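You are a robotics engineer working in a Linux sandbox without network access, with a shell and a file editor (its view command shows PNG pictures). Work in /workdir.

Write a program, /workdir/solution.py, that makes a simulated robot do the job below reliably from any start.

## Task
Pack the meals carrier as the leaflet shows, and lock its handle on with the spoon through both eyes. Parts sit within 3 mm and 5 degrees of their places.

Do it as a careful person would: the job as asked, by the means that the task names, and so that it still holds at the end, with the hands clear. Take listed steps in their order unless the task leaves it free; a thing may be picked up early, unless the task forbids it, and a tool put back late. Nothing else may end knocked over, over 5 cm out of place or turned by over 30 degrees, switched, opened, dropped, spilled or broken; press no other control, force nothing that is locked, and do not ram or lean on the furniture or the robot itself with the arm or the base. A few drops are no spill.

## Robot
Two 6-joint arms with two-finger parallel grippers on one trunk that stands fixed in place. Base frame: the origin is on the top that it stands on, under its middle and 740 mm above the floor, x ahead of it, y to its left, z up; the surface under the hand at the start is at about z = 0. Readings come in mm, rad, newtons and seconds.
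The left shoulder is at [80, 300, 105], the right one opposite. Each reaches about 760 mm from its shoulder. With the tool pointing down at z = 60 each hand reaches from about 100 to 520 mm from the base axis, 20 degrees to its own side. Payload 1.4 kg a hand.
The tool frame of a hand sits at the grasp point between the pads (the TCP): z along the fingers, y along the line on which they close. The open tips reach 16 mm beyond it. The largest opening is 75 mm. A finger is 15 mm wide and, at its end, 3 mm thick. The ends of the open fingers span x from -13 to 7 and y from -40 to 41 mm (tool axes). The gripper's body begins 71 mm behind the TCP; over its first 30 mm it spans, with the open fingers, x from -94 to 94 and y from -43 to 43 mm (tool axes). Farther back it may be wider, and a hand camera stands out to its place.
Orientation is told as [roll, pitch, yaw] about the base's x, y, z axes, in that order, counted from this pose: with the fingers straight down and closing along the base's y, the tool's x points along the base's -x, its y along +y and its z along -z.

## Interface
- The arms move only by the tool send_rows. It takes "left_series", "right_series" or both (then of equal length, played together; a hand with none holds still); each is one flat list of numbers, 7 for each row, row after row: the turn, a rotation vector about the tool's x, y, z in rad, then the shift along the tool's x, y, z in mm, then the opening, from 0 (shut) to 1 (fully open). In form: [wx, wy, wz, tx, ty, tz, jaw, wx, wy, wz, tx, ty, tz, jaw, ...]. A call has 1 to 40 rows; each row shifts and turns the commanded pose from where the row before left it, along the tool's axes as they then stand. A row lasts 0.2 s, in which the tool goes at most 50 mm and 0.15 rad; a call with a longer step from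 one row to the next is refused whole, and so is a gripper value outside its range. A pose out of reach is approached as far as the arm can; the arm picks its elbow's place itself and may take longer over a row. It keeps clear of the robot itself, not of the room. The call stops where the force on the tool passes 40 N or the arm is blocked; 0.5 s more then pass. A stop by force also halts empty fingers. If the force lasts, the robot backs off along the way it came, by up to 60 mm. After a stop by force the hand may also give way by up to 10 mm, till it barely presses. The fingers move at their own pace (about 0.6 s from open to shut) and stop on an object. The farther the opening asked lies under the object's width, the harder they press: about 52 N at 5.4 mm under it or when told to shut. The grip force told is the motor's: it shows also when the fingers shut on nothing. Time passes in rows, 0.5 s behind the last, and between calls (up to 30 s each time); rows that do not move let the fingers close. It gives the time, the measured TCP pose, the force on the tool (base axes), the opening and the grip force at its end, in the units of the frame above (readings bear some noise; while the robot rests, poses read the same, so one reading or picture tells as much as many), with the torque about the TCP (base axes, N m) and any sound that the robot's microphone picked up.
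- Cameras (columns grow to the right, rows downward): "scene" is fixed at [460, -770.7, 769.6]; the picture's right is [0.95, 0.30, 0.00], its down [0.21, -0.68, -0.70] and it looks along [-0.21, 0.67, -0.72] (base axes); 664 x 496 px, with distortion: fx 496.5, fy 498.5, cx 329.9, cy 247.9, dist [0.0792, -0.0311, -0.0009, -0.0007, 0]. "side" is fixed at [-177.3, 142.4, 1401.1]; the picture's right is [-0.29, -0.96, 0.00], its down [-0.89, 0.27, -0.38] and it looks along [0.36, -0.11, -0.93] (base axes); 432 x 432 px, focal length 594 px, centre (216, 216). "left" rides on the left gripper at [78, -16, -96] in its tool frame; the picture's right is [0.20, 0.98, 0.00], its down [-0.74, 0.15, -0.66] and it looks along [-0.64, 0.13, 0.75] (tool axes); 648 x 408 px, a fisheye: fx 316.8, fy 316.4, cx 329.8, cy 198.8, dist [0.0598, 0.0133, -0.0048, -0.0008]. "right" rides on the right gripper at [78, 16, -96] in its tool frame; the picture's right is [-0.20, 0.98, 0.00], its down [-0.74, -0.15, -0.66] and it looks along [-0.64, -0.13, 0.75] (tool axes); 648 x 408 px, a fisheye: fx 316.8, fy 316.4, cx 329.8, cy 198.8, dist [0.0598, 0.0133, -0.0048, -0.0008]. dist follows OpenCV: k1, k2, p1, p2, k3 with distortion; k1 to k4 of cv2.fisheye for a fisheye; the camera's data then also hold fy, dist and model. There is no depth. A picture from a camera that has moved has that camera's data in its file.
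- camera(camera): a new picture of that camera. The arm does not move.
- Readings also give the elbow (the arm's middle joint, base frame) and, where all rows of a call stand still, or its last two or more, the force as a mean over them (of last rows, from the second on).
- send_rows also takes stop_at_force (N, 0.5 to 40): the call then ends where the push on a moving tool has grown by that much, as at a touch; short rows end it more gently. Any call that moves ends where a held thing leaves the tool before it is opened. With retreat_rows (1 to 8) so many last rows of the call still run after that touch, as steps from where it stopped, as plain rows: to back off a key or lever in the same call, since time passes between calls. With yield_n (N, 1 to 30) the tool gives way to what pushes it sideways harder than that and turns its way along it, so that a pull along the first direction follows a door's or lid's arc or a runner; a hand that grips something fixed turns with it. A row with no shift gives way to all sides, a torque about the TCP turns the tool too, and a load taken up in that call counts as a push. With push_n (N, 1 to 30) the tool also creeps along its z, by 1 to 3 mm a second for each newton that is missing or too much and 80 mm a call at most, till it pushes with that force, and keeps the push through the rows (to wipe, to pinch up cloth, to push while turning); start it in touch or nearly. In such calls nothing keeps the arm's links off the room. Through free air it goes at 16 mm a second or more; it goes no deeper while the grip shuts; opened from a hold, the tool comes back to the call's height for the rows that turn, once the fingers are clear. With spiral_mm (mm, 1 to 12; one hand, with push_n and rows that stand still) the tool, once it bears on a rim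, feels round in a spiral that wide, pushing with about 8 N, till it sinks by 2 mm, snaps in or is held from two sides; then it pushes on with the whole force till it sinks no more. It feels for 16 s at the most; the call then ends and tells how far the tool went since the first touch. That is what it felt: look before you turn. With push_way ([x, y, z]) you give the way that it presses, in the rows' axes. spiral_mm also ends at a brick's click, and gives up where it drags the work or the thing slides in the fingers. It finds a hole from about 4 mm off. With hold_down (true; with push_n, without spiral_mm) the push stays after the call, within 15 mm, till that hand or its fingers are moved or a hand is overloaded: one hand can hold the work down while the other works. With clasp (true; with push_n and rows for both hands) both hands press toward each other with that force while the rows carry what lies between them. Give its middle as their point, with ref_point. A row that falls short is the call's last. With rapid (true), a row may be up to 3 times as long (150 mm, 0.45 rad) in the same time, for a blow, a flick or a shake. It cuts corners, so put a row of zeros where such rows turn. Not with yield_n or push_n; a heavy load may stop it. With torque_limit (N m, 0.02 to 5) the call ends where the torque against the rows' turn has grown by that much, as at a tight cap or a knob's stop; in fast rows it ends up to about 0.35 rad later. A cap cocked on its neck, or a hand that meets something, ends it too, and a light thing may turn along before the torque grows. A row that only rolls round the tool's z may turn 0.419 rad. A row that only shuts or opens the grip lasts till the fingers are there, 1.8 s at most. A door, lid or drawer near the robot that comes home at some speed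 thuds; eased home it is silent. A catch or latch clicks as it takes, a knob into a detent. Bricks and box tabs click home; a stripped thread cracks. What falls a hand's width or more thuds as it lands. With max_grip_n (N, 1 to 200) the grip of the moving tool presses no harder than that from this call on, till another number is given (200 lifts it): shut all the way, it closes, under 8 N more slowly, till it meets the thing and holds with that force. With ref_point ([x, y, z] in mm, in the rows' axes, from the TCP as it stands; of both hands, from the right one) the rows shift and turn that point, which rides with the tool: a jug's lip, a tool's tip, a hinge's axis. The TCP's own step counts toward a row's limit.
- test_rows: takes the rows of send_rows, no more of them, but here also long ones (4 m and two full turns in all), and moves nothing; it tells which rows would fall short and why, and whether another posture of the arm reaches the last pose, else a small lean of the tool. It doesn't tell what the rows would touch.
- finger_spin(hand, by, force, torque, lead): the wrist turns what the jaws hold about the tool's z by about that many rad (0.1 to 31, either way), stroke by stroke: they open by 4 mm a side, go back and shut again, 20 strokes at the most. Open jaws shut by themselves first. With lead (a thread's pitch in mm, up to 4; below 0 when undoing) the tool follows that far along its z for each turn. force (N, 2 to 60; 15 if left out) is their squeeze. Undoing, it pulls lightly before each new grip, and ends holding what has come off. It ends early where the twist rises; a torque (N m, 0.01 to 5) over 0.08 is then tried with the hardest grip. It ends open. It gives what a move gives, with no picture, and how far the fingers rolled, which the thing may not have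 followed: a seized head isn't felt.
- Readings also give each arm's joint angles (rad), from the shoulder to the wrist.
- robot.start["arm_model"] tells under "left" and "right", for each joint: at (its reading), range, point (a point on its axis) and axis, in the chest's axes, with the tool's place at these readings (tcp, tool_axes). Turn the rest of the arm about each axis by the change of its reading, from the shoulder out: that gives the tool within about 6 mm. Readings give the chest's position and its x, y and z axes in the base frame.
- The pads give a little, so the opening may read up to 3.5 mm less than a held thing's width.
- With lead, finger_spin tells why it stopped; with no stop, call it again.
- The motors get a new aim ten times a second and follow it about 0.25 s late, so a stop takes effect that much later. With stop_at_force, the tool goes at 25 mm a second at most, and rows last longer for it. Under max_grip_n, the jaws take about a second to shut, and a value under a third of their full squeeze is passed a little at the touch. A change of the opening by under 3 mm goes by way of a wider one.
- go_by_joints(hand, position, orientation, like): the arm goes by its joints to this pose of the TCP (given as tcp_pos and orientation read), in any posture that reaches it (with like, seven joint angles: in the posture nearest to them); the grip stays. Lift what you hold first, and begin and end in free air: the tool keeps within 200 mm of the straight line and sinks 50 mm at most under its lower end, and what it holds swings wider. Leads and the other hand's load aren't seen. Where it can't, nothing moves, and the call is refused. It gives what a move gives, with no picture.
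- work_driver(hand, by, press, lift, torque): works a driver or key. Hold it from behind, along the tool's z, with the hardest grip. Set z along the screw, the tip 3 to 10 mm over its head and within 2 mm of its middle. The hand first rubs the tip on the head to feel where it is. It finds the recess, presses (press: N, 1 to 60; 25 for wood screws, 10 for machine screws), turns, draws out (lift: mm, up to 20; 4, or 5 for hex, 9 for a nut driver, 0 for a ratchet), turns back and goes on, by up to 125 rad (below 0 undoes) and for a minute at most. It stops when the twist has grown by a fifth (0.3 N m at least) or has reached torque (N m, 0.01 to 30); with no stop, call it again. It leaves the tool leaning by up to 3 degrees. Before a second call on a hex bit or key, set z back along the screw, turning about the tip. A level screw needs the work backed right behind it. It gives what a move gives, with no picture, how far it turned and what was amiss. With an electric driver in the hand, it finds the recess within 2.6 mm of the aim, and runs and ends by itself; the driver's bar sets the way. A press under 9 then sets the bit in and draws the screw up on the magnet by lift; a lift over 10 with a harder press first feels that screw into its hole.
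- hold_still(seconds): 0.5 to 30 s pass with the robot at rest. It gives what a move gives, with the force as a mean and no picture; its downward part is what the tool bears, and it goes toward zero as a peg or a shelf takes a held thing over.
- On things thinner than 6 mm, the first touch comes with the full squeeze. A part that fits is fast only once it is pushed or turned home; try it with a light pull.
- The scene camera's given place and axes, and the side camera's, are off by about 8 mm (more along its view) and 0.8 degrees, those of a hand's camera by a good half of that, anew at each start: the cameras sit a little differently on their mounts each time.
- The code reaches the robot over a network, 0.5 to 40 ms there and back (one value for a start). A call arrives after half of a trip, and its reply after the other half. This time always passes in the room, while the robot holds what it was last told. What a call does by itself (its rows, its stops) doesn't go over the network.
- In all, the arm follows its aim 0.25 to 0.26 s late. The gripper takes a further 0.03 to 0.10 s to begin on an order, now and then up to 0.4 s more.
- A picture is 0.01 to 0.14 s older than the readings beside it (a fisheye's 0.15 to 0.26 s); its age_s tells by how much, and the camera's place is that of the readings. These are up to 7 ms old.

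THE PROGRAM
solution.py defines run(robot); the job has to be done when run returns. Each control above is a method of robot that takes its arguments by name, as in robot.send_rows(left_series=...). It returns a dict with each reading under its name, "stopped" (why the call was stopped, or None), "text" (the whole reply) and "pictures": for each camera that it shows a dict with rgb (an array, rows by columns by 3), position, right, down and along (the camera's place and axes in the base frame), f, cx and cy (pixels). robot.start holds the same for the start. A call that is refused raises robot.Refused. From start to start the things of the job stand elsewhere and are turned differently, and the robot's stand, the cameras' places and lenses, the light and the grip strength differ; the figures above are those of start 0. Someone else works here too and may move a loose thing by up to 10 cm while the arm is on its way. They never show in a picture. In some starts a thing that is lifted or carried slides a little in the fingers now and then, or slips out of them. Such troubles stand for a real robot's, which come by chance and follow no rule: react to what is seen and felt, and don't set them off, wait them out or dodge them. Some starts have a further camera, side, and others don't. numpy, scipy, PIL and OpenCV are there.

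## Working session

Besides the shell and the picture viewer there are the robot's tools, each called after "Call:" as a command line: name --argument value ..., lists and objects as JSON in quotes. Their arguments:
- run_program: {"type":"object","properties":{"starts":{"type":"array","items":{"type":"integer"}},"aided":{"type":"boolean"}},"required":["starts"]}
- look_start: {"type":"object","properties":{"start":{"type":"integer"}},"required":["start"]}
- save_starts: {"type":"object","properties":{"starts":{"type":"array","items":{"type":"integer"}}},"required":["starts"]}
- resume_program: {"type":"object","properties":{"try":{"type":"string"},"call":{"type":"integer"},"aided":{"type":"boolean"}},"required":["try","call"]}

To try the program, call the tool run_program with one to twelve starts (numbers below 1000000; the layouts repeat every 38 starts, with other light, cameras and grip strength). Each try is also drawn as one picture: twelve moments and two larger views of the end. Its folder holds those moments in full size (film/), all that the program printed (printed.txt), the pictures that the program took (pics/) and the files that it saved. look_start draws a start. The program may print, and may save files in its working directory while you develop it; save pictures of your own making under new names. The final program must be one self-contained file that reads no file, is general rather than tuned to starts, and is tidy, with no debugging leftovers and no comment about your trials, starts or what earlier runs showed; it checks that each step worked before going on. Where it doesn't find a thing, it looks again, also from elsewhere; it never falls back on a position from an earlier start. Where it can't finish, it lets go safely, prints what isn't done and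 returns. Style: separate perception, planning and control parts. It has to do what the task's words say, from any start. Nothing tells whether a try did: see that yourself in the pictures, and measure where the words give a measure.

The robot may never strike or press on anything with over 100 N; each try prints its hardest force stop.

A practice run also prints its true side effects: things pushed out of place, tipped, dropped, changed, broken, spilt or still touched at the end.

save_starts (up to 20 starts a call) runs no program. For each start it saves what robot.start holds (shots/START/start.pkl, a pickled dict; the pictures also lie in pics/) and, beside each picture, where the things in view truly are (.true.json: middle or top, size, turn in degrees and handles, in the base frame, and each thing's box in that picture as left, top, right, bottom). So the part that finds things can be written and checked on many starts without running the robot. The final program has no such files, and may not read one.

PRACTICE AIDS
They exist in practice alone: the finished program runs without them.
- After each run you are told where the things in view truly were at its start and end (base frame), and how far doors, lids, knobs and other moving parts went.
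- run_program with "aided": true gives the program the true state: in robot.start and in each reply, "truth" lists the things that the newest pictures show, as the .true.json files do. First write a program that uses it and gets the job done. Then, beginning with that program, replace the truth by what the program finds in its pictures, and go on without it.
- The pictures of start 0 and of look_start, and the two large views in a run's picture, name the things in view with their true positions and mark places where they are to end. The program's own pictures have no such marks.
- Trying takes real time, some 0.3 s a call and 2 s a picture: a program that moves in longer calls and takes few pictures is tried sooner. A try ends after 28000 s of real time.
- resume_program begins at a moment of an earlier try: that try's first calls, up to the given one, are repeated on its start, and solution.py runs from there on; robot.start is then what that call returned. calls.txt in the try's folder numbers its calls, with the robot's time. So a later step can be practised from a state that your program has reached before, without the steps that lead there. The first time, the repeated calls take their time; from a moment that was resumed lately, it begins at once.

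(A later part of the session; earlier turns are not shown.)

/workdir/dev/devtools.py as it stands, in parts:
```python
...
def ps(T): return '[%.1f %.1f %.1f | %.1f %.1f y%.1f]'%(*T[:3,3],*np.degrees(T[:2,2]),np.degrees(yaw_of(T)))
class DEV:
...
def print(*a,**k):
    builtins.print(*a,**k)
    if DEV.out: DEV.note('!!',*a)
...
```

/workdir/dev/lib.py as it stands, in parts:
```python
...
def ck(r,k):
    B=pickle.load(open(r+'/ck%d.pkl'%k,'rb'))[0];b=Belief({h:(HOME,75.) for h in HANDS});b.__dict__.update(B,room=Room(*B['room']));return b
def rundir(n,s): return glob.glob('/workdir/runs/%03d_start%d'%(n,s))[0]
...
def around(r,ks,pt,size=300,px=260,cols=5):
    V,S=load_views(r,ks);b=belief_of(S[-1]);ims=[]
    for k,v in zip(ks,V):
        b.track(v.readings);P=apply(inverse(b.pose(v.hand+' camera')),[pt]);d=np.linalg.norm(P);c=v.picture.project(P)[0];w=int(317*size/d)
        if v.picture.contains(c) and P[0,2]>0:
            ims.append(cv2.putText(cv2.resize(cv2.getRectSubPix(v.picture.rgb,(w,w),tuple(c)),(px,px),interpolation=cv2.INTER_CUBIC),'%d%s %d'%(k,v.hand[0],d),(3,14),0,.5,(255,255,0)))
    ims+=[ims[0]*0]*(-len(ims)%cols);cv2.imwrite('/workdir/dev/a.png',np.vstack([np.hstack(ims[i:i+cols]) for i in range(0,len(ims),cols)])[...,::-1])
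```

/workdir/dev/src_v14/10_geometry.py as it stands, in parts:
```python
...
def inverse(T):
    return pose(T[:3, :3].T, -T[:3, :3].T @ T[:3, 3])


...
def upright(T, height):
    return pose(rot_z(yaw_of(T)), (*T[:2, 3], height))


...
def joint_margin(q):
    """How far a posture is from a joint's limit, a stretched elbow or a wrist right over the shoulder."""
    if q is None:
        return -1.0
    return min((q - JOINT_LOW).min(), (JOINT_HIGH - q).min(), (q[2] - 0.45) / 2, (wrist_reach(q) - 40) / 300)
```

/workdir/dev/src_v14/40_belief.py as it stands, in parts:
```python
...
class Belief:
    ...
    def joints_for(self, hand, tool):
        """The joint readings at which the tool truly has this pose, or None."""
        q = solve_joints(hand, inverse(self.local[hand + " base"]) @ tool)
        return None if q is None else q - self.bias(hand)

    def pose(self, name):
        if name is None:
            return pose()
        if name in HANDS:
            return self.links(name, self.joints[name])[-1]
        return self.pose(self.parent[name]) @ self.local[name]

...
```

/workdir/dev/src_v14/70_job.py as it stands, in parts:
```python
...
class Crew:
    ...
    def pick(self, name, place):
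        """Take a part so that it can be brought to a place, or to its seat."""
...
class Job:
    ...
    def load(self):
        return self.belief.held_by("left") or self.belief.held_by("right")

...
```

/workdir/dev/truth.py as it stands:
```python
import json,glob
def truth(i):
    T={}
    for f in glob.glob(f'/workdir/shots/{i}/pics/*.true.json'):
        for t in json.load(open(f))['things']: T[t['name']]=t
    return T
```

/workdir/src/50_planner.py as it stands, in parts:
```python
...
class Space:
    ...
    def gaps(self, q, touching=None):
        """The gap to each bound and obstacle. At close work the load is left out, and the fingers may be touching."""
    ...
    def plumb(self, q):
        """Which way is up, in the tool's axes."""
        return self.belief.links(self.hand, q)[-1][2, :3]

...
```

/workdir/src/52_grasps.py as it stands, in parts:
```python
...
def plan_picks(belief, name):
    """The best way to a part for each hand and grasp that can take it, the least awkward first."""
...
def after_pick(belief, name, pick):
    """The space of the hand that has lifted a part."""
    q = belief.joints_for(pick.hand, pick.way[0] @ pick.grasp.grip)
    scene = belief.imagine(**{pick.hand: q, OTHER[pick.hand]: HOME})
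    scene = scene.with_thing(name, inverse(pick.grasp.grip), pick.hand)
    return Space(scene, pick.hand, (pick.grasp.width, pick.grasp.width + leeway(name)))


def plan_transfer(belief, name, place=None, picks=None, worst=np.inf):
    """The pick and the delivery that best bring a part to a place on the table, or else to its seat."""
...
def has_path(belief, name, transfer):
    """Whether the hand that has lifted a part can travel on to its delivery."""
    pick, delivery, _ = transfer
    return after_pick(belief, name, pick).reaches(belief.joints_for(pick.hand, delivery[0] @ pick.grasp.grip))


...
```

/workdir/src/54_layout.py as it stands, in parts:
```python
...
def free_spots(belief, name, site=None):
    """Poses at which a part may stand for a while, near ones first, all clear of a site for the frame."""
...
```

```bash
cd /workdir && export OMP_NUM_THREADS=1 OPENBLAS_NUM_THREADS=1 && cp -r src dev/src_v14b && cat src/50_planner.py && cat dev/synth.py dev/synthsum.py && cat build.py dev/lib.py
```

```text
# =============================================================================
# Planning: free space and paths
# =============================================================================

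HOME = np.array([0, -0.3, 1.3, 1.3, np.pi / 2, 0])
TRAVEL_MARGIN = 18.0
ARMS_APART = 28.0  # what the two arms keep between them, beyond any margin
OUT_OF_RANGE = 40.0
LEAST_JOINT_MARGIN = 0.02


class Setback(Exception):
    """A step did not work out."""


class NoPath(Setback):
    """An arm has no free path to a posture."""


def ball_gaps(these, those):
    """For each of these balls, the gap to the nearest of those."""
    return (cdist(these[:, :3], those[:, :3]) - those[:, 3]).min(1) - these[:, 3]


class Space:
    """The room that one arm and its load have to move in, with the fingers as they are or at the given openings."""

    def __init__(self, belief, hand, openings=()):
        self.belief, self.hand, self.load = belief, hand, belief.held_by(hand)
        self.openings = {hand: openings or [belief.gap[hand]], OTHER[hand]: [belief.gap[OTHER[hand]]]}
        things = [(name, SHAPES[name], belief.pose(name)) for name in belief.things if name != self.load]
        things += [("mast", MAST, pose())] + [("foot", ARM_FOOT, shift(*arm_base(arm)[:2])) for arm in HANDS]
        self.obstacles = [(name, shape, inverse(T)) for name, shape, T in things]
        self.footprints = np.array([shape.footprint(T) for _, shape, T in things])
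        self.others = np.vstack(self.balls(belief.joints[OTHER[hand]], OTHER[hand]))
        self.floor = (STRAP_TOP if "frame" in belief.missing else 50) + belief.room.slop  # of free travel

    def balls(self, q, hand):
        links = self.belief.links(hand, q)
        return finger_balls(links[-1], self.openings[hand]), palm_balls(hand, links[-1]), link_balls(links)

    def keep_off(self, postures):
        """Also stay clear of the other arm in these postures, and of its load."""
        other, load = OTHER[self.hand], self.belief.held_by(OTHER[self.hand])
        for q in postures:
            self.others = np.vstack([self.others, *self.balls(q, other), self._load_balls(q, other, load)])

    def _load_balls(self, q, hand, load):
        if load is None:
            return np.zeros((0, 4))
        points = SHAPES[load].points[::2]
        balls = np.c_[points, np.full(len(points), 3.0)]
        return moved_balls(self.belief.links(hand, q)[-1] @ self.belief.local[load], np.vstack([balls, (0, 0, 3, 3)]))

    def gaps(self, q, touching=None):
        """The gap to each bound and obstacle. At close work the load is left out, and the fingers may be touching."""
        fingers, palm, links = self.balls(q, self.hand)
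        hand = np.vstack([fingers, palm, self._load_balls(q, self.hand, self.load if touching is None else None)])
        balls, room = np.vstack([hand, links[4:]]), self.belief.room
        x, y, _, radius = balls.T
        height = (hand[:, 2] - hand[:, 3]).min()
        bounds = [height - self.floor if touching is None else np.interp(height, (-2, 2.5, 10), (0, 2.5, 24)),
                  (y - radius).min() - room.right, room.left - (y + radius).max(), room.far - (x + radius).max()]
        gaps = np.full(len(self.obstacles) + 2, OUT_OF_RANGE)
        gaps[-2:] = ball_gaps(balls, self.others).min() - ARMS_APART, ball_gaps(hand, links[:12]).min() - 5
        near = cdist(self.footprints[:, :2], balls[:, :2]) - radius < self.footprints[:, 2:] + OUT_OF_RANGE
        for k in np.flatnonzero(near.any(1)):
            name, shape, to_shape = self.obstacles[k]
            near[k, :len(fingers)] &= name not in (touching or ())
            gaps[k] = (shape.distance(apply(to_shape, balls[near[k], :3])) - radius[near[k]]).min(initial=OUT_OF_RANGE)
        return np.concatenate([bounds, gaps - room.slop])

    def roomy(self, q):
        return joint_margin(q) > 0.08 and wrist_reach(q) > 100 and self.gaps(q).min() > TRAVEL_MARGIN

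    def plumb(self, q):
        """Which way is up, in the tool's axes."""
        return self.belief.links(self.hand, q)[-1][2, :3]

    def levelled(self, q, plumb):
        """For a hand with a load, the nearest posture with this plumb line."""
        if self.load is None:
            return q
        tool = self.belief.links(self.hand, q)[-1]
        lean = tool[:3, :3] @ unit(plumb)
        level = rot(unit(np.cross(lean, UP)) * np.arccos(min(lean[2], 1))) @ tool[:3, :3]
        return self.belief.joints_for(self.hand, pose(level, tool[:3, 3]))

    def way_up(self):
        """Postures that take the gripper's body straight up to the height of free travel, the wrist kept as it is."""
        postures = [self.belief.joints[self.hand]]
        while self.gaps(postures[-1])[0] < TRAVEL_MARGIN and postures[-1][2] > 0.6 and len(postures) < 40:
            body = apply(tool_pose(self.hand, postures[-1]), (-20, 0, -90))
            rates = (adjoint(pose(p=-body)) @ joint_twists(self.hand, postures[-1]))[:3, :3]
            postures.append(postures[-1] + np.r_[np.linalg.solve(rates, 8 * UP), 0, 0, 0])
        return postures

    def aside(self):
        """A posture out of the other arm's way. With a load the arm only swings toward its own side."""
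        q = self.belief.joints[self.hand]
        swung = (np.r_[share * q[0], q[1:]] for share in (0, 0.25, 0.5, 0.75))
        return next((there for there in swung if self.gaps(there).min() > TRAVEL_MARGIN), q) if self.load else HOME

    def _stretch(self, a, b, free):
        """The free part of the direct way between two postures, and whether that is all of it."""
        postures, first, last = [], self.plumb(a), self.plumb(b)
        for t in np.linspace(0, 1, int(np.max(np.abs(b - a) / (0.04, 0.04, 0.05, 0.08, 0.08, 0.1))) + 2)[1:]:
            q = self.levelled(a + t * (b - a), first + t * (last - first))
            if not free(q):
                return postures, False
            postures.append(q)
        return postures, True

    def _grow(self, tree, target, free):
        """Grow a list of branches toward a posture: the one that comes nearest, and whether it gets there."""
        branch = min(tree, key=lambda branch: np.abs(branch[-1] - target) @ (3, 3, 3, 1, 1, 1))
        postures, whole = self._stretch(branch[-1], target, free)
        if whole or len(postures) > 2:
            branch = branch + [target if whole else postures[2 * len(postures) // 3 - 1]]
            tree.append(branch)
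        return branch, whole

    def path(self, goal, margin=TRAVEL_MARGIN):
        """Closely spaced postures from the present one to the goal, by two random trees if need be."""
        start = self.belief.joints[self.hand]
        ends = [(q, self.gaps(q)) for q in (start, goal)]
        least = min(0.03, joint_margin(start) - 0.005)
        if ball_gaps(np.vstack(self.balls(goal, self.hand)), self.others).min() < 0.75 * ARMS_APART:
            raise NoPath(f"the other arm is where the {self.hand} arm has to go")

        def free(q):
            # Near the ends an obstacle may be as close as it is there.
            margins = np.min([gaps - 1.5 + 40 * np.abs(q - end).max() for end, gaps in ends], 0) if q is not None else 0
            return joint_margin(q) > least and (self.gaps(q) > np.minimum(margins, margin)).all()

        trees = ([[start]], [[goal]])
        for count in range(2500):
            way = -1 if count % 2 else 1
            if count % 4 < 2:
                via = self._via(start, goal, min(1.0, 0.15 + count / 80)) if count else goal
            else:
                end = trees[::way][0][RNG.integers(len(trees[::way][0]))][-1]
                via = self._via(end, end, 0.6)
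            if not count or free(via):
                branch, _ = self._grow(trees[::way][0], via, free)
                other, met = self._grow(trees[::way][1], branch[-1], free)
                if met:
                    return self._shortened((branch[:-1] + other[::-1])[::way], free)
        raise NoPath(f"no free path for the {self.hand} arm")

    def reaches(self, goal):
        with contextlib.suppress(NoPath):
            return bool(self.path(goal))
        return False

    def _via(self, start, goal, spread):
        """A random posture between two others, mostly higher. A load is kept level unless it has to be turned over."""
        q = start + RNG.uniform(0.5 - spread / 2, 0.5 + spread / 2) * (goal - start)
        q = q + spread * RNG.normal(size=6) * (0.35, 0.3, 0.3, 0.2, 0.2, 0.7)
        if self.load is None or self.plumb(start) @ self.plumb(goal) < 0.9:
            q[1:5] += RNG.uniform(0, spread) * (HOME - q)[1:5]
            return q
        raised = shift(z=RNG.uniform(0, 150 * spread)) @ self.belief.links(self.hand, q)[-1]
        q = self.belief.joints_for(self.hand, raised)
        return None if q is None else self.levelled(q, self.plumb(goal))

    def _shortened(self, corners, free):
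        postures, k = [], 0
        while k < len(corners) - 1:
            for far in range(len(corners) - 1, k, -1):
                allowed = free if far > k + 1 else lambda q: q is not None
                stretch, whole = self._stretch(corners[k], corners[far], allowed)
                if whole:
                    break
            else:
                raise NoPath(f"no free path for the {self.hand} arm")
            postures, k = postures + stretch, far
        return postures[:-1] + [corners[-1]]

    def way_cost(self, tools, touching, worst=np.inf):
        """How awkward it is to go straight through these tool poses; infinite if it can't be done."""
        between = (T for a, b in zip(tools, tools[1:]) for T in straight(a, b, 26)[:-1])
        cramp = tight = 0.0
        for batch in (tools, between):
            postures = []
            for tool in batch:
                q = self.belief.joints_for(self.hand, tool)
                margin = joint_margin(q)
                if margin < LEAST_JOINT_MARGIN:
                    return np.inf
                strain = 0.2 * q[5] ** 2 + 4 * max(0, q[1] - 0.6)
                cramp = max(cramp, np.interp(margin, (0, 0.06, 0.2), (7, 1.4, 0)) + strain)
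                postures.append(q)
            for q in postures[::-1]:
                gap = self.gaps(q, touching).min() if cramp + tight < worst else 0
                if gap < 0.5:
                    return np.inf
                tight = max(tight, np.interp(gap, (0, 4, 12, 22), (7, 2.7, 0.8, 0)))
        end = self.belief.joints_for(self.hand, tools[-1])
        stale = sum(np.exp(-np.sum((q - end) ** 2) / 0.05) for hand, q in self.belief.tried if hand == self.hand)
        return cramp + tight + stale

    def best_way(self, ways, grip, touching, least=np.inf):
        """Of several ways for a part, each a list of its poses, the least awkward one and its cost."""
        best = None
        for extra, way in ways:
            cost = extra + self.way_cost([T @ grip for T in way], touching, least - extra)
            if cost < least:
                best, least = way, cost
        return best, least


# =============================================================================
# Planning: where to look from
# =============================================================================

# A camera's range of elevation over what it watches, and how far it may bear off from looking across the frame.
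Vantage = namedtuple("Vantage", "elevation bearing")
ASLANT, ABOVE, BESIDE = Vantage((0.3, 1.25), np.pi / 2), Vantage((0.9, 1.45), np.pi / 2), Vantage((-0.02, 0.12), 0.65)


def coverage(belief, hand, picture, places):
    """How well a hand's camera would show a thing at each place of a grid."""
    eye = belief.pose(hand + " camera")[:3, 3]
    whole = np.clip(2.5 * cv2.blur(table_in_view(belief, hand, picture, places), (5, 5)) - 1.5, 0, 1) ** 2
    distance = np.linalg.norm(places - eye, axis=-1)
    return whole * np.minimum(2, eye[2] / distance * (510 / distance) ** 3)


def lookout(space, picture, places, covered):
    """A free posture from which a hand's camera adds most to the cover of the places within reach."""
    reach = np.min([np.linalg.norm(places - arm_base(hand), axis=-1) for hand in HANDS], 0)
    weights = np.interp(reach, (450, 650), (1, 0.05))
    best, least = HOME, np.inf
    for count in range(1100):
        q, spread = (HOME, 1.0) if count < 800 else (best, 0.2)
        q = q + spread * RNG.uniform(-1, 1, 6) * (1.2, 0.7, 0.7, 0.3, 1.1, 2.0)
        if abs(q[4] - np.pi / 2) < 1.15 and space.roomy(q):
            cover = coverage(space.belief.imagine(**{space.hand: q}), space.hand, picture, places)
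            lack = np.sum(weights / (0.4 + covered + cover))
            if lack < least:
                best, least = q, lack
    return best


def viewpoints(space, point, vantage, count=80):
    """Random free postures from which a hand's camera has a point in the clear part of its picture."""
    belief, hand, found = space.belief, space.hand, []
    across = yaw_of(belief.pose("frame")) + np.pi / 2
    for _ in range(12000):
        bearing = across + np.pi * RNG.integers(2) + RNG.uniform(-1, 1) * vantage.bearing
        back = rot_z(bearing) @ rot_y(-RNG.uniform(*vantage.elevation))
        axes = back @ rot_y(-np.pi / 2) @ rot_z(RNG.uniform(0, 2 * np.pi))
        camera = pose(axes @ rot_y(RNG.uniform(-0.6, 0.6)) @ rot_x(-RNG.uniform(0.1, 0.35)),
                      point + back[:, 0] * RNG.uniform(135, 300))
        q = belief.joints_for(hand, camera @ inverse(belief.local[hand + " camera"]))
        if space.roomy(q) and abs(q[4] - np.pi / 2) < 1.1:
            found.append(q)
        if len(found) == count:
            break
    return found


def sharpness(belief, hand, picture, names, point):
    """The information that a hand camera's picture would give on how things lie to each other at a point."""
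    covariance = 0.2**2 * np.eye(3)
    for name in names:
        T = belief.pose(name)
        seen_pose = inverse(belief.pose(hand + " camera")) @ T
        points, tangents = visible_edges(belief, hand, picture, name, seen_pose)
        information = np.diag(np.array([4, 4, 4, 0.02, 0.02, 0.02]) ** -2.0)
        if len(points) > LEAST_POINTS + 4:
            across = Outline(picture, seen_pose, points, tangents).across
            information += across.T @ across * 12 / (len(points) + 60)
        lever = T[:3, :3] @ adjoint(pose(p=-apply(inverse(T), point)))[:3]
        covariance += lever @ np.linalg.solve(information, lever.T)
    return np.linalg.inv(covariance)


def plan_station(belief, space, picture, names, point, vantage=ASLANT):
    """A posture that a free hand can get to now, for a second view of how things will lie at a point."""
    scene, hand = space.belief, space.hand
    first_view = sharpness(scene, OTHER[hand], picture, names, point)

    def blur(q):
        information = 0.3 * first_view + sharpness(scene.imagine(**{hand: q}), hand, picture, names, point)
        return np.trace(np.linalg.inv(information)) * (1 + 0.15 * np.abs(q - belief.joints[hand]).max())

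    for choice in (vantage, ASLANT):
        for q in sorted(viewpoints(space, point, choice), key=blur)[:4]:
            if Space(belief, hand).reaches(q):
                return q
    return belief.joints[hand]
exec(open('/workdir/dev/lib.py').read())
DEV.quiet=True
Ls=[truth(s) for s in range(38)];Ls=[T for T in Ls if 'leaflet' in T]
mid=lambda T:np.mean([T[TRUE[m]]['centre'][1] for m in PARTS])
LENS=Picture(pickle.load(open('/workdir/shots/0/start.pkl','rb'))['pictures']['left'])
def gap(n,A,m,B):
    P=apply(A,SHAPES[n].points)[:,:2];Q=apply(B,SHAPES[m].points)[:,:2]
    if np.linalg.norm((A-B)[:2,3])<60: return -1
    if 'leaflet' in (n,m):
        L,X=(A,Q) if n=='leaflet' else (B,P)
        return SHAPES['leaflet'].distance(apply(inverse(L),np.c_[X,np.full(len(X),3.)])).min()
    return cdist(P,Q).min()
def layout(seed):
    g=np.random.default_rng(seed);off=mid(Ls[g.integers(len(Ls))])+g.normal()*15;P={}
    for n in ('leaflet','spoon','handle','frame','rice tin','dal tin','curry tin','empty tin','lid','cup'):
        for _ in range(2000):
            T=Ls[g.integers(len(Ls))];t=T[TRUE[n]];sd=4 if n=='leaflet' else 15
            yaw=g.uniform(0,360) if n=='frame' else t['yaw']+g.normal()*sd/2
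            A=pose(rot_z(np.radians(yaw)),(t['centre'][0]+g.normal()*sd,t['centre'][1]-mid(T)+off+g.normal()*sd,0))
            r=SHAPES[n].radius if n!='leaflet' else 0
            if min(ARM_FOOT.distance(A[:3,3]-arm_base(h)*(1,1,0)+(0,0,5)) for h in HANDS)<r+5 or np.hypot(*A[:2,3])<r+60: continue
            if all(gap(n,A,m,B)>18 for m,B in P.items()): break
        P[n]=A
    P['rest']=P['spoon']@shift(-2)
    b=Belief({h:(HOME,75.) for h in HANDS})
    for h in HANDS: b.errors[h][:6]=g.normal(size=6)*ERROR_SPREAD[:6]
    for n,A in P.items(): b.put(n,A,on_table(1))
    b.open_room();return b
def dry(b,out):
    moves=plan_layout(b,1);out.append('moves '+','.join(n[:4] for n,_ in moves));todo=list(PACKING_ORDER);k=0
    while todo:
        k+=1
        if k>20: return 'LOOP'
        n,place=moves.pop(0) if moves else (todo[0],plan_stopover(b,todo[0])[0])
        p=plan_pick(b,n,place)
        if p is None:
            if n in b.strays: return 'NOPICK '+n
            b.strays={n};out.append('stray');continue
        tr=plan_transfer(b,n,place,[p]);out.append('%s%s%.1f'%(n[:2],'' if place is None else '>',tr.cost))
        q=b.joints_for(p.hand,p.way[0]@p.grasp.grip)
        try: Space(b,p.hand).path(q)
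        except NoPath: return 'NOPATH to '+n
        if place is None: b=b.with_thing(n,inverse(b.pose('frame'))@tr.delivery[-1],'frame');todo.pop(0)
        else: b=b.with_thing(n,tr.delivery[-1])
        try: Space(b.imagine(**{p.hand:b.joints_for(p.hand,tr.delivery[0]@p.grasp.grip)}),p.hand).path(HOME)
        except NoPath: return 'NOPATH home '+n
    return 'ok'
if __name__=='__main__':
  for s in eval(sys.argv[1]):
    t=time.time();out=[];r=dry(layout(s),out);print(s,r,*out,'%.0fs'%(time.time()-t),flush=True)
import re
L=open('/workdir/dev/o1').read().splitlines()+open('/workdir/dev/o2').read().splitlines();print(len(L))
for l in L:
    c=[float(x) for x in re.findall(r'[a-z>](\d+\.\d)',l)]
    if ' ok ' not in l or 'stray' in l or max(c)>5.5: print(l)
import glob,sys,re
mode=sys.argv[1] if len(sys.argv)>1 else 'dev'
src=''.join(open(f).read().rstrip('\n')+'\n\n\n' for f in sorted(glob.glob('/workdir/src/*.py'))).rstrip('\n')+'\n'
if mode=='final':
    src=''.join(l for l in src.splitlines(True) if not l.rstrip().endswith('# DEV'))
else:
    src+='\n\n'+open('/workdir/dev/devtools.py').read()
    for f in sys.argv[2:]: src+='\n\n'+open(f).read()
open('/workdir/solution.py','w').write(src)
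print(mode,len(src.splitlines()),'lines')
import glob,pickle,time,sys
for f in sorted(glob.glob('/workdir/src/*.py'))+['/workdir/dev/mont.py','/workdir/dev/truth.py','/workdir/dev/devtools.py']: exec(compile(open(f).read(),f,'exec'))
np.set_printoptions(precision=2,suppress=True,linewidth=170)
def load_views(r,ks=range(12)):
    S=[pickle.load(open(r+'/s%03d.pkl'%k,'rb')) for k in ks]
    for s in S:
        if 'png' in s: s['pic']['rgb']=cv2.imdecode(s['png'],1)
    return [View(s['hand'],Picture(s['pic']),s['readings']) for s in S],S
def belief_of(s):
    b=Belief(s['readings']);b.__dict__.update(s['belief']);b.room=Room(*b.room);b.covariance=b.covariance.astype(float);return b
def ck(r,k):
    B=pickle.load(open(r+'/ck%d.pkl'%k,'rb'))[0];b=Belief({h:(HOME,75.) for h in HANDS});b.__dict__.update(B,room=Room(*B['room']));return b
def rundir(n,s): return glob.glob('/workdir/runs/%03d_start%d'%(n,s))[0]
def crop(r,k,name='frame',pt=(0,0,205),half=(100,70),z=4,over=False):
    (v,),(s,)=load_views(r,[k]);b=belief_of(s);c=v.picture.project(apply(b.relation(v.hand+' camera',name)[0],pt))
    if over: return cv2.resize(cv2.getRectSubPix(cv2.imread(r+'/v%03d.jpg'%k)[...,::-1].copy(),(4*half[0],4*half[1]),tuple(2*c+.5)),None,fx=z/2,fy=z/2)
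    return cv2.resize(cv2.getRectSubPix(v.picture.rgb,(2*half[0],2*half[1]),tuple(np.rint(c))),None,fx=z,fy=z,interpolation=cv2.INTER_CUBIC)
def around(r,ks,pt,size=300,px=260,cols=5):
    V,S=load_views(r,ks);b=belief_of(S[-1]);ims=[]
    for k,v in zip(ks,V):
        b.track(v.readings);P=apply(inverse(b.pose(v.hand+' camera')),[pt]);d=np.linalg.norm(P);c=v.picture.project(P)[0];w=int(317*size/d)
        if v.picture.contains(c) and P[0,2]>0:
            ims.append(cv2.putText(cv2.resize(cv2.getRectSubPix(v.picture.rgb,(w,w),tuple(c)),(px,px),interpolation=cv2.INTER_CUBIC),'%d%s %d'%(k,v.hand[0],d),(3,14),0,.5,(255,255,0)))
    ims+=[ims[0]*0]*(-len(ims)%cols);cv2.imwrite('/workdir/dev/a.png',np.vstack([np.hstack(ims[i:i+cols]) for i in range(0,len(ims),cols)])[...,::-1])
```

```bash
cd /workdir && export OMP_NUM_THREADS=1 OPENBLAS_NUM_THREADS=1 && cat > dev/t3.py <<'E'
exec(open('/workdir/dev/lib.py').read())
DEV.quiet=True
r=rundir(35,242);n='rice tin'
b=ck(r,3);b.parent[n]=None;print(ps(b.pose(n)),b.askew,b.tried, 'frame',ps(b.pose('frame')))
picks=plan_picks(b,n);print(len(picks),[(p.hand[0],round(float(p.cost),1)) for p in picks][:60])
picks=picks[:40]
for spot in free_spots(b,n,upright(b.pose(n),0)):
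    t=time.time();tr=plan_transfer(b,n,spot,picks)
    if tr.pick is None: print(spot[:2,3],None);continue
    t1=time.time();ok=has_path(b,n,tr)
    s=after_pick(b,n,tr.pick);q0=s.belief.joints[tr.pick.hand];q1=b.joints_for(tr.pick.hand,tr.delivery[0]@tr.pick.grasp.grip)
    print(spot[:2,3],tr.pick.hand,round(tr.cost,1),ok,'%.1f %.1f'%(t1-t,time.time()-t1),q0,q1,round(float(s.plumb(q0)@s.plumb(q1)),2))
E
python dev/t3.py
```

```text
[297.4 116.9 4.1 | 1.6 7.0 y69.2] ['rice tin'] [('right', array([1.44, 0.6 , 1.48, 0.67, 2.45, 1.1 ])), ('right', array([ 0.82,  0.26,  2.04,  0.08,  1.01, -0.57]))] frame [260.0 58.5 0.0 | -0.0 0.0 y-113.6]
33 [('l', 0.3), ('l', 0.4), ('l', 0.5), ('l', 0.9), ('l', 0.9), ('l', 1.2), ('l', 1.3), ('l', 1.4), ('l', 1.5), ('l', 1.5), ('l', 1.5), ('r', 1.6), ('r', 1.6), ('l', 1.6), ('l', 1.7), ('l', 1.8), ('r', 1.9), ('r', 2.0), ('l', 2.4), ('l', 2.8), ('r', 3.1), ('r', 3.2), ('r', 3.4), ('l', 3.6), ('l', 4.3), ('l', 4.6), ('r', 5.5), ('r', 5.8), ('l', 6.9), ('r', 7.5), ('l', 8.6), ('r', 9.0), ('r', 11.8)]
[345.   -70.89] left 0.3 False 0.0 4.2 [ 0.38 -0.25  2.06  0.98  1.51  0.43] [ 0.78  0.6   1.04  1.14  1.45 -0.06] 0.99
[495.   244.11] left 0.3 False 0.0 5.4 [ 0.38 -0.25  2.06  0.98  1.51  0.43] [-0.02  0.47  1.24  1.07  1.5   0.01] 0.99
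[150.   -70.89] left 0.3 False 0.0 3.7 [ 0.38 -0.25  2.06  0.98  1.51  0.43] [ 1.16  0.29  1.48  1.03  1.34 -0.35] 0.99
[285.   -85.89] left 0.3 False 0.0 4.6 [ 0.38 -0.25  2.06  0.98  1.51  0.43] [ 0.89  0.56  1.1   1.13  1.37 -0.27] 0.99
[ 345.   -130.89] left 0.5 False 0.0 4.3 [ 0.43 -0.39  2.18  0.87  1.58  0.48] [0.93 0.58 1.09 1.04 1.74 0.56] 0.99
[405.   -70.89] left 0.4 False 0.0 4.8 [ 0.43 -0.39  2.18  0.87  1.58  0.48] [0.71 0.57 1.13 0.95 1.58 0.21] 0.99
[480.   304.11] left 0.3 False 0.0 5.5 [ 0.38 -0.25  2.06  0.98  1.51  0.43] [-0.16  0.39  1.36  1.03  1.51  0.05] 0.99
[210.   -70.89] left 0.4 False 0.0 3.0 [ 0.38 -0.25  2.06  0.98  1.51  0.43] [ 1.04  0.51  1.16  1.22  1.22 -0.82] 0.99
[150.   -10.89] left 1.2 False 0.1 5.2 [ 0.5  -0.52  2.3   0.77  1.68  0.52] [ 1.3  -0.29  2.12  0.81  1.9   0.71] 0.99
[480.   364.11] left 0.3 False 0.0 5.3 [ 0.38 -0.25  2.06  0.98  1.51  0.43] [-0.29  0.41  1.34  1.04  1.53  0.08] 0.99
[465.   424.11] left 0.3 False 0.0 5.1 [ 0.38 -0.25  2.06  0.98  1.51  0.43] [-0.44  0.44  1.29  1.05  1.48 -0.06] 0.99
[525.   409.11] left 0.3 False 0.0 5.2 [ 0.38 -0.25  2.06  0.98  1.51  0.43] [-0.34  0.6   1.04  1.16  1.63  0.37] 0.99
[ 345.   -190.89] left 1.2 False 0.0 5.2 [ 0.5  -0.52  2.3   0.77  1.68  0.52] [1.   0.68 0.97 0.9  1.76 0.43] 0.99
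[255.   454.11] left 0.4 False 0.0 5.5 [ 0.38 -0.25  2.06  0.98  1.51  0.43] [-0.81 -0.33  2.09  1.07  1.71  0.58] 0.99
```

```bash
cd /workdir && export OMP_NUM_THREADS=1 OPENBLAS_NUM_THREADS=1 && ls runs/035_start242 | grep -v '^[sv][0-9]' | head -40; cut -c1-200 runs/035_start242/printed.txt | head -80; cat dev/devtools.py
```

```text
calls.txt
ck0.pkl
ck1.pkl
ck10.pkl
ck11.pkl
ck12.pkl
ck13.pkl
ck14.pkl
ck15.pkl
ck16.pkl
ck2.pkl
ck3.pkl
ck4.pkl
ck5.pkl
ck6.pkl
ck7.pkl
ck8.pkl
ck9.pkl
film
film.png
log.pkl
pics
printed.txt
solution.py
trace.txt
REPLY t=208.4 stopped in row 10 (right hand): the held thing left the tool; the commanded pose is now the measured one {'stopped in row 10 (right hand)': 'the held thing left the tool; the commanded p
Setback: the right arm stopped: stopped in row 10 (right hand): the held thing left the tool; the commanded pose is now the measured one
Setback: no hand can bring the rice tin to its place
Setback: no hand can bring the rice tin to its place
Setback: no hand can bring the rice tin to its place
Setback: no hand can bring the rice tin to its place
Setback: not found on the table: rice tin
Setback: no hand can bring the rice tin to its place
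Setback: no hand can bring the rice tin to its place
Setback: no hand can bring the rice tin to its place
Setback: no hand can bring the rice tin to its place
Setback: no hand can bring the rice tin to its place
Setback: no hand can bring the rice tin to its place
Setback: no hand can bring the rice tin to its place
Setback: no hand can bring the rice tin to its place
Setback: no hand can bring the rice tin to its place
Setback: the rice tin does not show where it should be
Not packed: rice tin, dal tin, curry tin, empty tin, cup, lid, handle, spoon
END t=1494 real 2809 cpu 846 pics 206 calls 480
import pickle,time
np.set_printoptions(precision=2,suppress=True,linewidth=170)
TRUE={'frame':'carrier frame','rice tin':'boiled rice tin','dal tin':'dal tin','curry tin':'chicken curry tin','empty tin':'empty tin','cup':'pickle cup','lid':'carrier lid','handle':'carrier handle','spoon':'locking spoon','rest':'spoon rest','leaflet':'leaflet'}
def true_pose(t): return pose(rot_z(np.radians(t['yaw'])),(*t['centre'][:2],0))
def true_belief(T):
    b=Belief({h:(HOME,75.) for h in HANDS})
    for n,k in TRUE.items():
        if k in T: b.put(n,true_pose(T[k]),on_table(1))
    if T: b.open_room()
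    return b
import os,traceback,sys,builtins
def ps(T): return '[%.1f %.1f %.1f | %.1f %.1f y%.1f]'%(*T[:3,3],*np.degrees(T[:2,2]),np.degrees(yaw_of(T)))
class DEV:
    truth={};n=0;t=0;log=[];quiet=False;save=False;calls=0;out=None;steps=[];fits=[];sites=[];gates=[];ck=0;moved={};keys=set()
    def note(*a):
        if DEV.out: builtins.print('%4.0f'%DEV.t,*a,file=DEV.out,flush=True)
        elif not DEV.quiet: builtins.print(*a)
    def site(tot,m,c): DEV.sites.append((tot,'tot %.1f %s %s'%(tot,' '.join('%s(%d,%d,%d)'%(n[:5],*T[:2,3],np.degrees(yaw_of(T))) for n,T in m),np.round(c,1))))
    def reply(arm,r):
        DEV.t=r['t'];DEV.log.append((r['t'],arm.hand,arm.aim.copy(),arm.belief.joints[arm.hand].copy(),r[arm.hand+'_force'],r[arm.hand+'_finger_gap'],arm.belief.held_by(arm.hand)))
        ex={k:v for k,v in r.items() if k not in DEV.keys and 'mean' not in k and 'allow a turn' not in k and 'so far' not in k}
        if ex or r['stopped']: print('REPLY t=%.1f'%r['t'],r['stopped'],ex)
    gl=[];lk=''
    def looks(n,t,f): DEV.lk=' t%.2f'%np.mean(t or [0])+(' f%.2f/%d'%(np.median(f),len(f)) if f else '')
    def guess(n,s,g,m):
        DEV.note('  guess',n,'s%.2f (%d,%d) m%.2f%s'%(s,*g[:2,3],m,DEV.lk));DEV.lk=''
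    def found(c):
        b=c.belief;DEV.note('FOUND',' '.join('%s(%d,%d,%d)'%(n[:5],*b.pose(n)[:2,3],np.degrees(yaw_of(b.pose(n))))+('~%.0f'%np.hypot(*(b.pose(n)[:2,3]-DEV.truth[TRUE[n]]['centre'][:2])) if TRUE[n] in DEV.truth else '') for n in b.things),'missing',b.missing)
    def step(arm,miss,way,turn,step,steer,count):
        DEV.steps.append((DEV.t,arm.hand,arm.belief.held_by(arm.hand),miss,way,turn.copy(),step,steer,count,arm.trim.copy(),arm.posture))
        DEV.note('      step',arm.hand[0],int(step),'S' if steer else 'P',way.round(1),'miss',miss.round(1),'turn %.0f'%(1e3*np.linalg.norm(turn)),'trim',arm.trim[:3].round(1))
    def gate(miss,a): DEV.gates.append((miss,a));DEV.note('  gate',miss.round(1),'%.0f'%(a*1e3))
    def errand(n,p):
        if DEV.sites: DEV.note('layout',min(DEV.sites)[1]);DEV.sites=[]
        DEV.note('ERRAND',n,'seat' if p is None else ps(p))
    def fit(b,v,n,f,dist):
        if DEV.quiet: return
        k=getattr(v.picture,'k',-1)
        if not f.count: DEV.note('   #%d %s %s nofit'%(k,v.hand[0],n));return
        d=log_pose(inverse(f.expected)@f.pose);T=b.pose(v.hand+' camera')@f.pose
        rel=ps(inverse(b.pose('frame'))@T) if n!='frame' and 'frame' in b.parent and np.linalg.norm((T-b.pose('frame'))[:2,3])<(200 if n=='spoon' else 105) else 'W'+ps(T)
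        DEV.note('   #%d %s %-9s n%d sup %.2f z%.1f d %.1f/%.1f'%(k,v.hand[0],n,f.count,f.support,f.surprise,np.linalg.norm(d[:3]),np.degrees(np.linalg.norm(d[3:]))),rel,'DIST%.1f'%dist if dist else '')
        DEV.fits.append((k,v.hand,n,b.parent[n],f.count,f.support,f.surprise,d,dist))
        if DEV.save:
            if not hasattr(v.picture,'im'): v.picture.im=cv2.resize(v.picture.rgb,None,fx=2,fy=2,interpolation=cv2.INTER_CUBIC)
            for p,h in zip(v.picture.project(apply(f.pose,f.dbg[0])),f.dbg[-1]): cv2.circle(v.picture.im,tuple(np.rint(p*2+.5).astype(int).tolist()),1,(255,255,0) if h>.5 else (255,0,255),-1)
            cv2.imwrite('v%03d.jpg'%k,v.picture.im[...,::-1],[1,80])
    def seated(p,n):
        t,f=DEV.truth.get(TRUE[n]),DEV.truth.get(TRUE['frame'])
        DEV.note('SEATED',n,'%.2f'%seat_error(p.belief,n),ps(p.belief.local[n]),*(('true',apply(inverse(true_pose(f)),t['centre']).round(1),t.get('tilt'),f['centre'],f['yaw']) if t else ()))
    def checkpoint(j):
        DEV.note('== ck%d call %d'%(DEV.ck,DEV.calls))
        B=dict(j.belief.__dict__,room=tuple(j.belief.room))
        pickle.dump((B,{h:{k:v for k,v in a.__dict__.items() if k not in('robot','belief')} for h,a in j.crew.arms.items()},{k:v for k,v in j.__dict__.items() if k not in('crew','belief')},DEV.calls,DEV.n,DEV.ck,DEV.truth,DEV.keys,RNG.bit_generator.state),open('ck%d.pkl'%DEV.ck,'wb'));DEV.ck+=1
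class Spy:
    def __init__(s,r): s.r=r;s.start=r.start;s.Refused=r.Refused
    def __getattr__(s,k):
        def f(**a):
            DEV.calls+=1;o=getattr(s.r,k)(**a)
            for t in o.get('truth') or []: DEV.truth[t['name']]=t
            if k=='camera': DEV.pic=o['pictures'][a['camera']]
            return o
        return f
_snap=Crew.snap
def snap(s,h):
    v=_snap(s,h);v.picture.k=DEV.n
    pickle.dump(dict(hand=h,pic={k:x for k,x in DEV.pic.items() if k!='rgb'},png=cv2.imencode('.jpg',DEV.pic['rgb'],[1,97])[1],readings=v.readings,belief=dict(s.belief.__dict__,room=tuple(s.belief.room),covariance=s.belief.covariance.astype(np.float32)),truth=DEV.truth,t=DEV.t,call=DEV.calls),open('s%03d.pkl'%DEV.n,'wb'));DEV.n+=1
    return v
Crew.snap=snap
def restore(robot,path):
    B,A,J,DEV.calls,DEV.n,DEV.ck,DEV.truth,DEV.keys,RNG.bit_generator.state=pickle.load(open(path,'rb'))
    robot.start=pickle.load(open('/workdir/shots/0/start.pkl','rb'));j=Job(robot);j.belief.__dict__.update(B,room=Room(*B['room']));j.__dict__.update(J)
    for h in HANDS: j.crew.arms[h].__dict__.update(A[h])
    return j
_run=run
def print(*a,**k):
    builtins.print(*a,**k)
    if DEV.out: DEV.note('!!',*a)
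def run(robot):
    DEV.keys=set(robot.start)|{'stopped','text','truth','pictures'};DEV.out=open('trace.txt','w');DEV.save=True
    for t in robot.start.get('truth') or []: DEV.truth[t['name']]=t
    t0=time.time()
    try: _run(Spy(robot))
    except Exception: print('EXC',[(f.name,f.lineno) for f in traceback.extract_tb(sys.exc_info()[2])],repr(sys.exc_info()[1]));DEV.note(traceback.format_exc())
    pickle.dump((DEV.log,DEV.steps,DEV.fits,DEV.gates),open('log.pkl','wb'));print('END t=%.0f real %.0f cpu %.0f pics %d calls %d'%(DEV.t,time.time()-t0,time.process_time(),DEV.n,DEV.calls))
```

```bash
cd /workdir && export OMP_NUM_THREADS=1 OPENBLAS_NUM_THREADS=1 && cat > dev/t4.py <<'E'
exec(open('/workdir/dev/lib.py').read())
DEV.quiet=True
r=rundir(35,242);n='rice tin'
T=pickle.load(open(r+'/ck3.pkl','rb'))[6]
print({k:T[k] for k in ('carrier frame','boiled rice tin')})
b=ck(r,3);b.parent[n]=None
picks=plan_picks(b,n)
spot=free_spots(b,n,upright(b.pose(n),0))[1]
tr=plan_transfer(b,n,spot,picks);pick=tr.pick
s=after_pick(b,n,pick);q0=s.belief.joints[pick.hand];q1=b.joints_for(pick.hand,tr.delivery[0]@pick.grasp.grip)
N=['h','r','l','far']+[o[0] for o in s.obstacles]+['other','self']
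for q in (q0,q1): print(q,round(joint_margin(q),2),s.plumb(q),{k:int(v) for k,v in zip(N,s.gaps(q)) if v<30})
print(ps(inverse(b.pose('frame'))@pick.way[0]),ps(inverse(b.pose('frame'))@pick.way[-1]))
print(pickle.load(open(r+'/ck3.pkl','rb'))[4])
around(r,range(20,34),(280,90,20))
E
python dev/t4.py
```

```text
{'carrier frame': {'name': 'carrier frame', 'centre': [283.0, 29.0, 110.0], 'size': [120.0, 112.0, 221.0], 'yaw': -144.0, 'tilt': 0, 'foot_top_z': [0.0, 221.0]}, 'boiled rice tin': {'name': 'boiled rice tin', 'centre': [299.0, 121.0, 29.0], 'size': [104.0, 104.0, 47.0], 'yaw': -57.0, 'tilt': 7, 'foot_top_z': [-3.0, 61.0]}}
[ 0.38 -0.25  2.06  0.98  1.51  0.43] 0.56 [-0.32 -0.12 -0.94] {'h': 26, 'frame': 10, 'handle': 23}
[-0.02  0.47  1.24  1.07  1.5   0.01] 0.4 [-0.34 -0.   -0.94] {'h': 27}
[-73.1 -2.3 80.8 | -7.0 -1.4 y112.8] [-68.5 10.9 4.1 | -7.0 -1.4 y112.8]
52
```

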